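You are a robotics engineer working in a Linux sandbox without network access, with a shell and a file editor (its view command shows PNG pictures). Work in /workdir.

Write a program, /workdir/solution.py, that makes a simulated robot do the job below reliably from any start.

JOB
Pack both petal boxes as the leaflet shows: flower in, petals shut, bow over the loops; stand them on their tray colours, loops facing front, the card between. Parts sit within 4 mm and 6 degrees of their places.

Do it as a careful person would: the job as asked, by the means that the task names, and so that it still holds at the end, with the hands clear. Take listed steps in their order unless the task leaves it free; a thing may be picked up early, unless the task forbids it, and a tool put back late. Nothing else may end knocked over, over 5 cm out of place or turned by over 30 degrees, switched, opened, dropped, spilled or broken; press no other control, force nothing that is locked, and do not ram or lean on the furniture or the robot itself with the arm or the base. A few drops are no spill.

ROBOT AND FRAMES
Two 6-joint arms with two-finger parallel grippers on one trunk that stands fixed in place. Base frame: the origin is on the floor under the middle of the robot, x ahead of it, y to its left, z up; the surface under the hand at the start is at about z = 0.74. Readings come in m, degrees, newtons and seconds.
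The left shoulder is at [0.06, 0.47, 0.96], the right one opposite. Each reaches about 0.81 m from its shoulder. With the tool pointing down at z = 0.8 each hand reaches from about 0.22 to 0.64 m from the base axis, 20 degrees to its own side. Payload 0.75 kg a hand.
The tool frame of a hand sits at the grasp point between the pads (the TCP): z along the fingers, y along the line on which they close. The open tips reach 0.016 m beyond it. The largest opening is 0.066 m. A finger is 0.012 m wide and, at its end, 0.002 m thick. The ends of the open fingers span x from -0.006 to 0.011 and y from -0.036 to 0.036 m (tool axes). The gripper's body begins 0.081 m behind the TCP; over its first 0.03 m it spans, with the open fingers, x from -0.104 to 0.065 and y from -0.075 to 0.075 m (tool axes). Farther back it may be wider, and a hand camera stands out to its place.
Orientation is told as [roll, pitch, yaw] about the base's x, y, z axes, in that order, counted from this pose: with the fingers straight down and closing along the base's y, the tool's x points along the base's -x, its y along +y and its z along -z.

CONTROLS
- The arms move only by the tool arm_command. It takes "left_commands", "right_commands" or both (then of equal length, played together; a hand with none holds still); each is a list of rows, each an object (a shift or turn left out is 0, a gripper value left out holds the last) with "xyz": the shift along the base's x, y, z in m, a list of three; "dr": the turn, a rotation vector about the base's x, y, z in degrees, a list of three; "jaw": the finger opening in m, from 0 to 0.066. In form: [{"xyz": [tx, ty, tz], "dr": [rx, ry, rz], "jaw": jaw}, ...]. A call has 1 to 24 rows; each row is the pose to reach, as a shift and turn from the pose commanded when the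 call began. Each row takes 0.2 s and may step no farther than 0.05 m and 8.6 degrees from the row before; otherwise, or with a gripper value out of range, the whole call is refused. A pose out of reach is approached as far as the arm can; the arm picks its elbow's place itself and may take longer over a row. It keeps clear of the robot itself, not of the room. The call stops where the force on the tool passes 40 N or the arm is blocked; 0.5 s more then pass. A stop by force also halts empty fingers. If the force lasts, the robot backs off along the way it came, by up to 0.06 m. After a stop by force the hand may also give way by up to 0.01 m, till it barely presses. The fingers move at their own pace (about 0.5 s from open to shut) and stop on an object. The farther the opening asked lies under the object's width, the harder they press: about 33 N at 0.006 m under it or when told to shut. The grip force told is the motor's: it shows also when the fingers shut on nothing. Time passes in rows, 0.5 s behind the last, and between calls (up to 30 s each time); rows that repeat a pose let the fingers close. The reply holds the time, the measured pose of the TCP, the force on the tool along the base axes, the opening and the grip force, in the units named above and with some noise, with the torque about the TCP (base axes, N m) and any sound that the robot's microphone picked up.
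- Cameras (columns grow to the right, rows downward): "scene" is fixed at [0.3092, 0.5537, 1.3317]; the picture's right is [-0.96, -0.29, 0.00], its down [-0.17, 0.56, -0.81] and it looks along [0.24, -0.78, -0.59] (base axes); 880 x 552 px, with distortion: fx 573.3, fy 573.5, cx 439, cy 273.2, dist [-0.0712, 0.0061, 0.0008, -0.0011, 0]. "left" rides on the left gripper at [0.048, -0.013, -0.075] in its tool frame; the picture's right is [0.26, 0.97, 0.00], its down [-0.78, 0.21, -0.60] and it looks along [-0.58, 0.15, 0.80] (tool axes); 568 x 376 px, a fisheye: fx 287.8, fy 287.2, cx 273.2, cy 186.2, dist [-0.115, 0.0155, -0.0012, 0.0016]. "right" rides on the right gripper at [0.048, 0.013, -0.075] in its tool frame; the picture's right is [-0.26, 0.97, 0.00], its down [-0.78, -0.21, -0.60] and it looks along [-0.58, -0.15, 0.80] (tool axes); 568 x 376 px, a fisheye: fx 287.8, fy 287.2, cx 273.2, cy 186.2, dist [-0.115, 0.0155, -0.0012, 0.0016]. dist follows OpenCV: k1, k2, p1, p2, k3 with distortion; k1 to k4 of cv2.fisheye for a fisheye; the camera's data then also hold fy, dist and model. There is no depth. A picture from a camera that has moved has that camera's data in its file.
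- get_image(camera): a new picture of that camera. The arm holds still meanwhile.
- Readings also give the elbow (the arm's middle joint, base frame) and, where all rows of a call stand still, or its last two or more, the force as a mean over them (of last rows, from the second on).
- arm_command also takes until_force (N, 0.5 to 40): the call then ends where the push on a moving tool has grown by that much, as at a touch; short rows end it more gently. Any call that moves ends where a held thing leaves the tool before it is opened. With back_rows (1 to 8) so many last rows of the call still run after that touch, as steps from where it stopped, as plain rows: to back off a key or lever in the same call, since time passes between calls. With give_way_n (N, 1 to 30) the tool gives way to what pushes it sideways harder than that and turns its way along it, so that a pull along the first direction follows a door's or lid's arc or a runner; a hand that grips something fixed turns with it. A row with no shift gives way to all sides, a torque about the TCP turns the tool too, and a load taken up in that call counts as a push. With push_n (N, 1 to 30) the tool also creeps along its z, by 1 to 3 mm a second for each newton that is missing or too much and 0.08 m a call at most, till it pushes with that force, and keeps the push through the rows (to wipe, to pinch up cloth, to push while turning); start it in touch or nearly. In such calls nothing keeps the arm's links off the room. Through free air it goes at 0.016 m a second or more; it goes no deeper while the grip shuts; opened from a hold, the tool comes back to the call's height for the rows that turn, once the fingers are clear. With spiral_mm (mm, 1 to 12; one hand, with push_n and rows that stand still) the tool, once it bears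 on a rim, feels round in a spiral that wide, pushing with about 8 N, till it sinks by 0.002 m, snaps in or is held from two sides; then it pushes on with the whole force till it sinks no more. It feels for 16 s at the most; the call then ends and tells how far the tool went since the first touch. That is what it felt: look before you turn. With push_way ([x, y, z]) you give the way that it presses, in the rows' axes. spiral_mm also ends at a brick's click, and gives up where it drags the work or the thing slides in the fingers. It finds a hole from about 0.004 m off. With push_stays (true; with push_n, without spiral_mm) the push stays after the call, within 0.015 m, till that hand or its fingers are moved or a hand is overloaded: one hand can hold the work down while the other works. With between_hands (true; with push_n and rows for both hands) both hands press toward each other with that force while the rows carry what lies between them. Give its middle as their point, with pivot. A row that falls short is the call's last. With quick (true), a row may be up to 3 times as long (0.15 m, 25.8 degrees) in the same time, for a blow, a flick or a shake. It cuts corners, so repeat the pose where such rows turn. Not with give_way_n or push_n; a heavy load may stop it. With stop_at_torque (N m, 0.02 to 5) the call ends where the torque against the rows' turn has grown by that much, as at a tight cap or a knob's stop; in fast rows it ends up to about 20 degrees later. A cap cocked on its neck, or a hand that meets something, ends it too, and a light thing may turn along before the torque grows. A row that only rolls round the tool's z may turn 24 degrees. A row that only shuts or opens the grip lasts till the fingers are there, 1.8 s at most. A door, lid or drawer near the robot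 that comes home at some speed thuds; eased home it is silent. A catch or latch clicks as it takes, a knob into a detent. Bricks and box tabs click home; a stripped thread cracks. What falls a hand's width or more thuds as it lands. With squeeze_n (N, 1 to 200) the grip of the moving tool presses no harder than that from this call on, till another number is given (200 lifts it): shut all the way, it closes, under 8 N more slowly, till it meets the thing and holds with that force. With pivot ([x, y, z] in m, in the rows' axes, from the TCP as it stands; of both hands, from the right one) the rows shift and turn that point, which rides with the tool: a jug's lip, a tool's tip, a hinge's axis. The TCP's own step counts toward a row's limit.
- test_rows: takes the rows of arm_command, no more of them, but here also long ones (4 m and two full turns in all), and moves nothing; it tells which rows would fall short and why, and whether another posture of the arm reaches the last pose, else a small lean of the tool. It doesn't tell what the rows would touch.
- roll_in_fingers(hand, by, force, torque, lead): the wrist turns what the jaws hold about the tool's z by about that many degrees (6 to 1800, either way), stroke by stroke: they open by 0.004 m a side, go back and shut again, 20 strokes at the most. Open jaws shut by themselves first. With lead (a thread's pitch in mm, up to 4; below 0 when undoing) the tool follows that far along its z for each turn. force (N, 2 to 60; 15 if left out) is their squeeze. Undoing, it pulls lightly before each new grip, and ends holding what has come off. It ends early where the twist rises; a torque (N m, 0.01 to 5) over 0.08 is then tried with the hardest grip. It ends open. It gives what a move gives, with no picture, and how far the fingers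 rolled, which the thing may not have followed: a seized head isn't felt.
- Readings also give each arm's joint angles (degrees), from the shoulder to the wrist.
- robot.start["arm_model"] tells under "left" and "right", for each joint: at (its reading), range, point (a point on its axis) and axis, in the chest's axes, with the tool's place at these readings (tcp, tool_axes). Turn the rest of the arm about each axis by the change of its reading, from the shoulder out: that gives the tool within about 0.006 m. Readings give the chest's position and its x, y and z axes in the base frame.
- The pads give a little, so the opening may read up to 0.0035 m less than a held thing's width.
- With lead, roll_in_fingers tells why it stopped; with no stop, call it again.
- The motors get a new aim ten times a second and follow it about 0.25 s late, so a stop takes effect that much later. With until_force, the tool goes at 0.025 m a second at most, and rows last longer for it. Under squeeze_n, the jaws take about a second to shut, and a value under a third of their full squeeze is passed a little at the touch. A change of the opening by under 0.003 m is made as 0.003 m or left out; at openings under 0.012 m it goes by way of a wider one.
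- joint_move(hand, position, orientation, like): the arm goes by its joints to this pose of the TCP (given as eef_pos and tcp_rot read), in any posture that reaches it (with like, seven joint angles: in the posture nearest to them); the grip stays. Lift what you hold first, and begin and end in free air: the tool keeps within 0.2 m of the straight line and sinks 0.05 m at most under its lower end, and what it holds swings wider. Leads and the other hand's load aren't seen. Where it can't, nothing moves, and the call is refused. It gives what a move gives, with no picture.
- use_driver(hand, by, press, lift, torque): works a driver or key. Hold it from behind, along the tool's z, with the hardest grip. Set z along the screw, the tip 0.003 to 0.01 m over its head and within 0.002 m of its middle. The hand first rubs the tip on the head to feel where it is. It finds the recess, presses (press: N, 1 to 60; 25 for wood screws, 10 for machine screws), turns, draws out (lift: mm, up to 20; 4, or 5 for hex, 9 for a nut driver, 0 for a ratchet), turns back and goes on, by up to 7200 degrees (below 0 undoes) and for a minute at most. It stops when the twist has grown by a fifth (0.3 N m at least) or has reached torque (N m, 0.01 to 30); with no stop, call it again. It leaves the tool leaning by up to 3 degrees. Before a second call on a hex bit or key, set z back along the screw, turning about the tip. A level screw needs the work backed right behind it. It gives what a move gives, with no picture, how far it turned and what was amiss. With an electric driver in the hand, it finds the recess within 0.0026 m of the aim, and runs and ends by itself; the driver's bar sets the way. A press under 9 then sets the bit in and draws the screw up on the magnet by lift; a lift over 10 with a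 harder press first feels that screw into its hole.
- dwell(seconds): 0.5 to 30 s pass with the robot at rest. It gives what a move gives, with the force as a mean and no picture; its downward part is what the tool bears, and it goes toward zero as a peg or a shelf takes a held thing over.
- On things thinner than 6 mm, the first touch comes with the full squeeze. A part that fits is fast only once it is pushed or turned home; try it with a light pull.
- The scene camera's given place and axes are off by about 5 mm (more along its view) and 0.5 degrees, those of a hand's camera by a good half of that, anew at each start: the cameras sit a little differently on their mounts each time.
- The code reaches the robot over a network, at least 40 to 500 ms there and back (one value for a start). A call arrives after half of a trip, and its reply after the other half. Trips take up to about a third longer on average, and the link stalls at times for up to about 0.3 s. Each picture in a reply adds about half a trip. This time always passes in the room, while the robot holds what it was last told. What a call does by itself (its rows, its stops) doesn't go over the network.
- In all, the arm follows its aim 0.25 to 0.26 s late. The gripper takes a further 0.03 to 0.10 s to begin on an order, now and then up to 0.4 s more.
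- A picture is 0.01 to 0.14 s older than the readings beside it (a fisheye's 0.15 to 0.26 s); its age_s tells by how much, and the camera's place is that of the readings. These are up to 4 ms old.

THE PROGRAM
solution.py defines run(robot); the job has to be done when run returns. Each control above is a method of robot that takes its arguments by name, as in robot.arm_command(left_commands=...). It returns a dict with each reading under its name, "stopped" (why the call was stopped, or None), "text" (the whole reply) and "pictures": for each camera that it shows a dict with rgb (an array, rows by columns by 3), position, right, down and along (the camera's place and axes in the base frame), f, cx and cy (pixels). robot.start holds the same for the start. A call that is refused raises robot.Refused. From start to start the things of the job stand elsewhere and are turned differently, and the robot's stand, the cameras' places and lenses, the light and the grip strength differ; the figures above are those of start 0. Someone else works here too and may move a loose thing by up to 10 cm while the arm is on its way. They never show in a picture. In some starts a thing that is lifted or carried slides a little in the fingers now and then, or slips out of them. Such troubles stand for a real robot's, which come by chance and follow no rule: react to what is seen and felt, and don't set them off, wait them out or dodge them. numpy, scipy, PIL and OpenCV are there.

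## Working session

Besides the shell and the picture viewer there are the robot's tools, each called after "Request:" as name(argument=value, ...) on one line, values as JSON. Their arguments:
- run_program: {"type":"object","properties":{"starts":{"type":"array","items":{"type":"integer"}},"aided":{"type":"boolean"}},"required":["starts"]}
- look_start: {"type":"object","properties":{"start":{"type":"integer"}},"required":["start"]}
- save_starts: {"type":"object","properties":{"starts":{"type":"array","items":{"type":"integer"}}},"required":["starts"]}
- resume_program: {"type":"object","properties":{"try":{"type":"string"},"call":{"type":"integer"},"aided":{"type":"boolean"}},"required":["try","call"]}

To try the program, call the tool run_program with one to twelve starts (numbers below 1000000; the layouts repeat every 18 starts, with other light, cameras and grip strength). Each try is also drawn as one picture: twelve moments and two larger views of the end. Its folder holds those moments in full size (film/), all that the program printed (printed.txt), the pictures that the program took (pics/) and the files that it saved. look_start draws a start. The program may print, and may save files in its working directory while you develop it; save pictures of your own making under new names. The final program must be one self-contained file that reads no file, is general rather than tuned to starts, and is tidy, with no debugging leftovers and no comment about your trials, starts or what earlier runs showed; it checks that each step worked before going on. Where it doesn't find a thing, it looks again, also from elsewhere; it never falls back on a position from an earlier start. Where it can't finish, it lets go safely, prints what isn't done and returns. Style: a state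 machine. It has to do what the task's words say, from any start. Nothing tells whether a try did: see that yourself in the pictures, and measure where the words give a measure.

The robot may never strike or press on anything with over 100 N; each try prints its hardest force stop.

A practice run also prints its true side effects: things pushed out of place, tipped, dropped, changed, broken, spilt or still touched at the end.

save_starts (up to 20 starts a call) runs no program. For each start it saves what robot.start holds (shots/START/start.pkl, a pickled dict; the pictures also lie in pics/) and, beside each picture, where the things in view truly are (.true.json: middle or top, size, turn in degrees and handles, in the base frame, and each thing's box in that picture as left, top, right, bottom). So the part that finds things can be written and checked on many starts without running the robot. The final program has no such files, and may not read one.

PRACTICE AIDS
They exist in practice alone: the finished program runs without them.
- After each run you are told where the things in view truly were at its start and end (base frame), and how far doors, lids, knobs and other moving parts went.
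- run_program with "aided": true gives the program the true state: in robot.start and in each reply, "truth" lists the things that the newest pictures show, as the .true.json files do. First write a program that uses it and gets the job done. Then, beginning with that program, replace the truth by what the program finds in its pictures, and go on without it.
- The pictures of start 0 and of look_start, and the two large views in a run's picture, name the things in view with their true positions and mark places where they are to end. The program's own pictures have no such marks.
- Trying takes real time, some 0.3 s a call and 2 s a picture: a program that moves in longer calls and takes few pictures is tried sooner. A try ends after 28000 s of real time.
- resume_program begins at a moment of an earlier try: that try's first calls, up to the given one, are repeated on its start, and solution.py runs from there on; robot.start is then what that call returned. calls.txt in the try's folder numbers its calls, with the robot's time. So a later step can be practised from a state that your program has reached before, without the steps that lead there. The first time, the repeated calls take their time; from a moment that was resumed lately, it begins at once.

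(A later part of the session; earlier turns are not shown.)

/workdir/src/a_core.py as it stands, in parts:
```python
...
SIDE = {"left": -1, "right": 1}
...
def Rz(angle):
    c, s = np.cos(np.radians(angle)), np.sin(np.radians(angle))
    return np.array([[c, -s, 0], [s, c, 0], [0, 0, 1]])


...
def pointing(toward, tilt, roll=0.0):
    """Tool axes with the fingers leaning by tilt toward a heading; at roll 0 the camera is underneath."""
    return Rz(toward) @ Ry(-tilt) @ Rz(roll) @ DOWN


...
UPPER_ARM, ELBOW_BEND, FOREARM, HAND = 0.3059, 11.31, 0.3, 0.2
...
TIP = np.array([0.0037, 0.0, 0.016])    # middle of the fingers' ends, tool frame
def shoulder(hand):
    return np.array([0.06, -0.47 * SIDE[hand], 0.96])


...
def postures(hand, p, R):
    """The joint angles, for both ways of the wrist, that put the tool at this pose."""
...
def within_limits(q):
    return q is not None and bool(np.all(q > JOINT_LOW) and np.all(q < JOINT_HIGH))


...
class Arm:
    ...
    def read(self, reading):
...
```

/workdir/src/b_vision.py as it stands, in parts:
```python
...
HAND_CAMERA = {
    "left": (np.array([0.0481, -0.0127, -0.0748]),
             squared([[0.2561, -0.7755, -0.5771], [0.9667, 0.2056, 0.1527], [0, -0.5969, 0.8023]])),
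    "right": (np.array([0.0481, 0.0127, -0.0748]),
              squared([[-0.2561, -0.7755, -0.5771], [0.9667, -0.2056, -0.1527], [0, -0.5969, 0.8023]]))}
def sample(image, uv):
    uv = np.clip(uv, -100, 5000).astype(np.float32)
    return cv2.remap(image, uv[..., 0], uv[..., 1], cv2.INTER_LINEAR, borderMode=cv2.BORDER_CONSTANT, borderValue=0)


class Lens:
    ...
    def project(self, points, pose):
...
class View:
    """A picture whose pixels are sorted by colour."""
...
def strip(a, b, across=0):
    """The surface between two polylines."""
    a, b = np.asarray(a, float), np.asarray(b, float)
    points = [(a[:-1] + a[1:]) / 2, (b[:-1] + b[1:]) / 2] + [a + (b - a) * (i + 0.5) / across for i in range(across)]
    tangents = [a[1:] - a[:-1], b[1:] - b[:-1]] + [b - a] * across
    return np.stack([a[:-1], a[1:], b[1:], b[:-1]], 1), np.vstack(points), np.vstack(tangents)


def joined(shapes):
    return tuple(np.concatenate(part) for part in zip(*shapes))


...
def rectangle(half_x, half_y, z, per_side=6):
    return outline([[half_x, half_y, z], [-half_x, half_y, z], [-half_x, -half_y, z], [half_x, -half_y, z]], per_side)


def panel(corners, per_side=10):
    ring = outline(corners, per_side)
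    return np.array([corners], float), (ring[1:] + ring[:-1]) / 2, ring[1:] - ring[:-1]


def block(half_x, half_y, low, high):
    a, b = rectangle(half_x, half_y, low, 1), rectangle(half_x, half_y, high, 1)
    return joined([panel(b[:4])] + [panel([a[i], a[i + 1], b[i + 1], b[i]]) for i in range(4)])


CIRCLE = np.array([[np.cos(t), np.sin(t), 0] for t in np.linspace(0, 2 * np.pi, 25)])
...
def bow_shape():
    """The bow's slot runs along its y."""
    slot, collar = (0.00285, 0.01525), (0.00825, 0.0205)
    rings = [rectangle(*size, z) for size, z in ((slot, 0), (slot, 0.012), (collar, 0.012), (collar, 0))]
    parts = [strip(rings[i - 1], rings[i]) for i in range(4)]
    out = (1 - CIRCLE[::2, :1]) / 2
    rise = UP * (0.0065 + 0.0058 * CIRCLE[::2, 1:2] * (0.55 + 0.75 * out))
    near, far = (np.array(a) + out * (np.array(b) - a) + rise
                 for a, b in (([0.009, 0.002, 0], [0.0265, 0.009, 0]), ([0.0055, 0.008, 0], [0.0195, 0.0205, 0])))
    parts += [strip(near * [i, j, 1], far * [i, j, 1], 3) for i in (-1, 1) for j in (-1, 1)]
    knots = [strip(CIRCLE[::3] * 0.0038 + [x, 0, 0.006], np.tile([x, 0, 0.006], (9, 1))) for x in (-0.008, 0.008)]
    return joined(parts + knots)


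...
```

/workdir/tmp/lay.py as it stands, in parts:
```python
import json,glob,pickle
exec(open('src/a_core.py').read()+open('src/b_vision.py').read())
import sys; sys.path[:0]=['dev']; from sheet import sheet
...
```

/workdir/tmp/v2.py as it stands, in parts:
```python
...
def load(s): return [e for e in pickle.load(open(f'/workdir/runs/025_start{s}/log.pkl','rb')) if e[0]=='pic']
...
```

View /workdir/tmp/s.png

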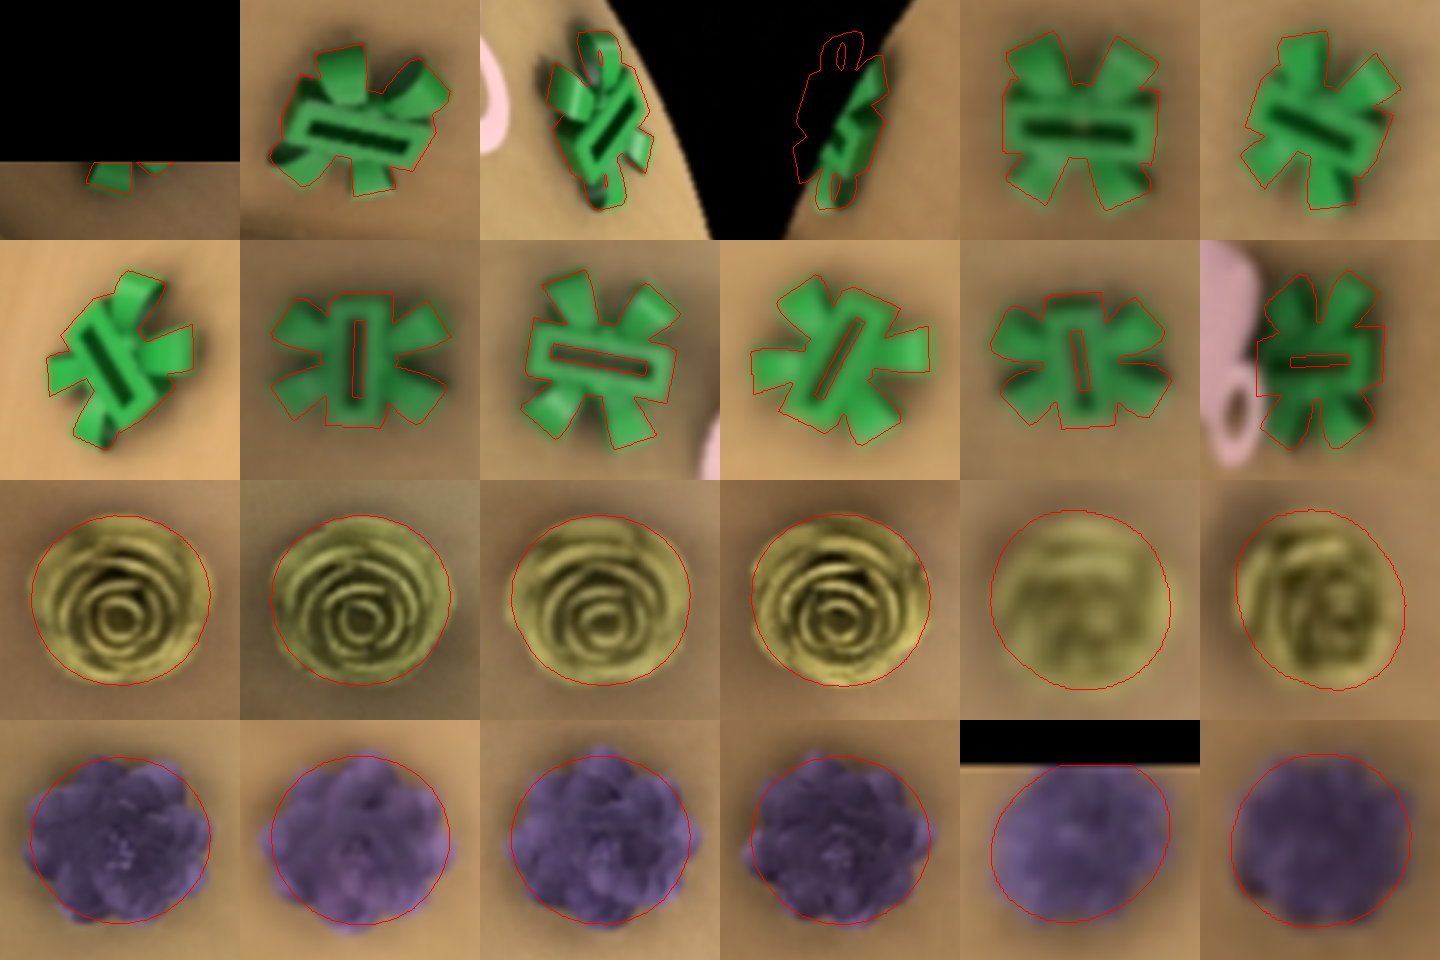

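```bash
cd /workdir && python3 - <<'E'
s=open('src/b_vision.py').read()
old=s[s.index("    slot, collar = (0.00285"):s.index("    out = (1 - CIRCLE[::2, :1]) / 2")]
s=s.replace(old,"    parts = [block(0.00825, 0.0205, 0, 0.012)]\n")
s=s.replace('''    """The bow's slot runs along its y."""''','''    """The bow's collar runs along its y."""''')
s=s.replace('''def block(half_x, half_y, low, high):
    a, b = rectangle(half_x, half_y, low, 1), rectangle(half_x, half_y, high, 1)
    return joined([panel(b[:4])] + [panel([a[i], a[i + 1], b[i + 1], b[i]]) for i in range(4)])''','''def block(half_x, half_y, low, high, per_side=10):
    a, b = rectangle(half_x, half_y, low, per_side), rectangle(half_x, half_y, high, per_side)
    uprights = strip(a[::per_side], b[::per_side], per_side // 2)
    return np.vstack([uprights[0], b[None, :-1:per_side]]), *joined([uprights, strip(a, b)])[1:]''').replace("0, 0.012)]","0, 0.012, 6)]")
open('src/b_vision.py','w').write(s)
E
cat > tmp/t4.py <<'E'
exec(open('/workdir/tmp/pre.py').read())
L=[e for e in pickle.load(open('runs/025_start6/log.pkl','rb')) if e[0]=='pic']
M={};LE={}
for h in SIDE:
    vs=[View(h,e[3],Lens(e[3])) for e in L if e[1]==h][:3]; LE[h]=vs[0].lens
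    M[h]=cv2.erode((np.mean([v.dark for v in vs],0)<.6).astype(np.uint8),np.ones((25,25),np.uint8),borderValue=0).astype(np.float32)
G=np.array([[x,y,.75] for x in np.arange(.22,.62,.04) for y in np.arange(-.5,.51,.05)])
C=np.array([[x,y,.78] for x in np.arange(.4,.69,.04) for y in np.arange(-.45,-.19,.05)])
T=np.array([[[x,y,.746]+Rz(a)[:,0]*e*.09 for e in(-1,1)] for x in (.42,.47,.53,.59) for y in (-.25,-.15,-.05,.05,.15) for a in (-60,-85,-110)])
cand=[]
for h,s in SIDE.items():
  for x in (.26,.34,.42,.5):
    for y in (.05,.12,.2,.28,.36):
      for hd in (-60,-30,0,30,60,90):
        for t in (0,15,30):
          for roll in (0,-45,45):
            R=pointing(hd*s,t,roll*s); p=np.array([x,-y*s,1.0])-R@TIP; q=postures(h,p,R)
            w=p-HAND*R[:,2]
            if not q or not within_limits(q[0]) or w[0]<.23 or np.linalg.norm(w-shoulder(h))>.57: continue
            c=(p+R@HAND_CAMERA[h][0],R@HAND_CAMERA[h][1])
            def vis(P,lim=52):
                d=P-c[0]; return (sample(M[h],LE[h].project(P,c).reshape(1,-1,2))[0].reshape(P.shape[:-1])>.5)&(np.hypot(d[...,0],d[...,1])<-d[...,2]*np.tan(np.radians(lim)))
            cand.append(((h,x,y,hd,t,roll),np.r_[vis(G),vis(C,38),vis(T).all(1)]))
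W=np.r_[np.ones(len(G))/len(G),np.ones(len(C))/len(C)*.5,np.ones(len(T))/len(T)*.7]
by={h:{c[0][1:]:c[1] for c in cand if c[0][0]==h} for h in SIDE}; keys=[k for k in by['left'] if k in by['right']]
V=np.array([by['left'][k].astype(int)+by['right'][k] for k in keys]); val=lambda n:(np.array([0,1,1.6,1.75]+[1.8]*20)[n]*W).sum(-1)
for N in (3,4):
    sel=[0]*N
    for it in range(5):
        for j in range(N): sel[j]=int(np.argmax(val(V+sum(V[sel[i]] for i in range(N) if i!=j))))
    n=V[sel].sum(0); print([keys[i] for i in sel],[((n[a]>=1).mean().round(2),(n[a]>=2).mean().round(2)) for a in (slice(0,len(G)),slice(len(G),len(G)+len(C)),slice(-len(T),None))])
print(n[:len(G)].reshape(10,-1))
LAY=pickle.load(open('tmp/lay.pkl','rb'))
for s in range(18): t=LAY[s].get('wooden favour tray'); c=LAY[s].get('greeting card'); print(s,t and (t['centre'][:2],t['yaw']),c and (c['centre'][:2],c['yaw']), c and round(np.linalg.norm((c['centre']-shoulder('right'))[:2]),3))
E
python3 tmp/t4.py
```

```text
[(0.42, 0.2, 60, 15, -45), (0.5, 0.36, 60, 0, 45), (0.26, 0.12, -30, 0, 45)] [(np.float64(1.0), np.float64(0.81)), (np.float64(0.79), np.float64(0.4)), (np.float64(0.98), np.float64(0.72))]
[(0.34, 0.2, 60, 0, 0), (0.5, 0.28, -60, 0, 45), (0.5, 0.36, 60, 0, 45), (0.26, 0.12, -30, 0, 45)] [(np.float64(1.0), np.float64(0.93)), (np.float64(0.88), np.float64(0.67)), (np.float64(1.0), np.float64(0.97))]
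[[1 2 2 2 3 2 2 2 3 3 2 3 3 3 2 2 2 2 1 2 1]
 [2 2 2 2 3 2 2 3 3 3 2 3 3 3 2 2 2 2 2 2 2]
 [2 2 2 2 3 2 3 3 3 3 2 3 4 3 3 2 2 2 2 2 2]
 [2 2 2 2 2 2 2 2 3 2 0 3 3 3 2 3 1 2 2 2 1]
 [2 2 2 2 3 2 3 3 4 4 4 4 3 3 3 2 2 2 3 2 2]
 [2 2 3 4 2 2 3 4 4 4 6 4 4 4 3 2 2 4 3 2 2]
 [1 3 4 3 3 2 3 4 4 4 6 4 4 4 3 2 3 3 3 3 1]
 [1 2 3 3 3 3 4 4 4 5 6 5 4 4 4 3 3 3 2 2 2]
 [2 2 3 3 3 3 3 2 5 6 6 6 5 3 3 4 3 3 3 2 1]
 [1 1 3 3 3 3 3 3 5 7 8 7 6 3 3 4 3 3 3 1 1]]
0 ([0.557, -0.152], -61.0) ([0.631, -0.399], -58.0) 0.575
1 ([0.492, -0.032], -88.0) ([0.415, -0.261], -78.0) 0.412
2 ([0.494, -0.03], -90.0) ([0.477, -0.262], -110.0) 0.466
3 ([0.494, -0.023], -95.0) ([0.512, -0.321], -96.0) 0.476
4 ([0.52, -0.048], -96.0) ([0.541, -0.324], -104.0) 0.503
5 ([0.487, -0.017], -86.0) ([0.479, -0.275], -95.0) 0.462
6 ([0.538, -0.063], -84.0) ([0.622, -0.273], -97.0) 0.596
7 ([0.502, -0.042], -91.0) ([0.491, -0.292], -113.0) 0.466
8 ([0.557, -0.061], -94.0) ([0.52, -0.277], -76.0) 0.499
9 ([0.51, -0.004], -80.0) ([0.519, -0.218], -95.0) 0.524
10 ([0.572, -0.06], -103.0) ([0.652, -0.321], -62.0) 0.61
11 ([0.504, 0.009], 76.0) ([0.518, -0.306], -90.0) 0.486
12 ([0.491, -0.019], -90.0) ([0.461, -0.27], -85.0) 0.448
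13 ([0.473, -0.048], -81.0) ([0.433, -0.258], -92.0) 0.429
14 ([0.481, -0.052], -82.0) ([0.521, -0.344], -87.0) 0.478
15 ([0.594, -0.03], -90.0) ([0.584, -0.302], -111.0) 0.55
16 ([0.584, 0.024], -82.0) ([0.661, -0.297], -116.0) 0.625
17 ([0.494, -0.04], -93.0) ([0.49, -0.323], -98.0) 0.454
```

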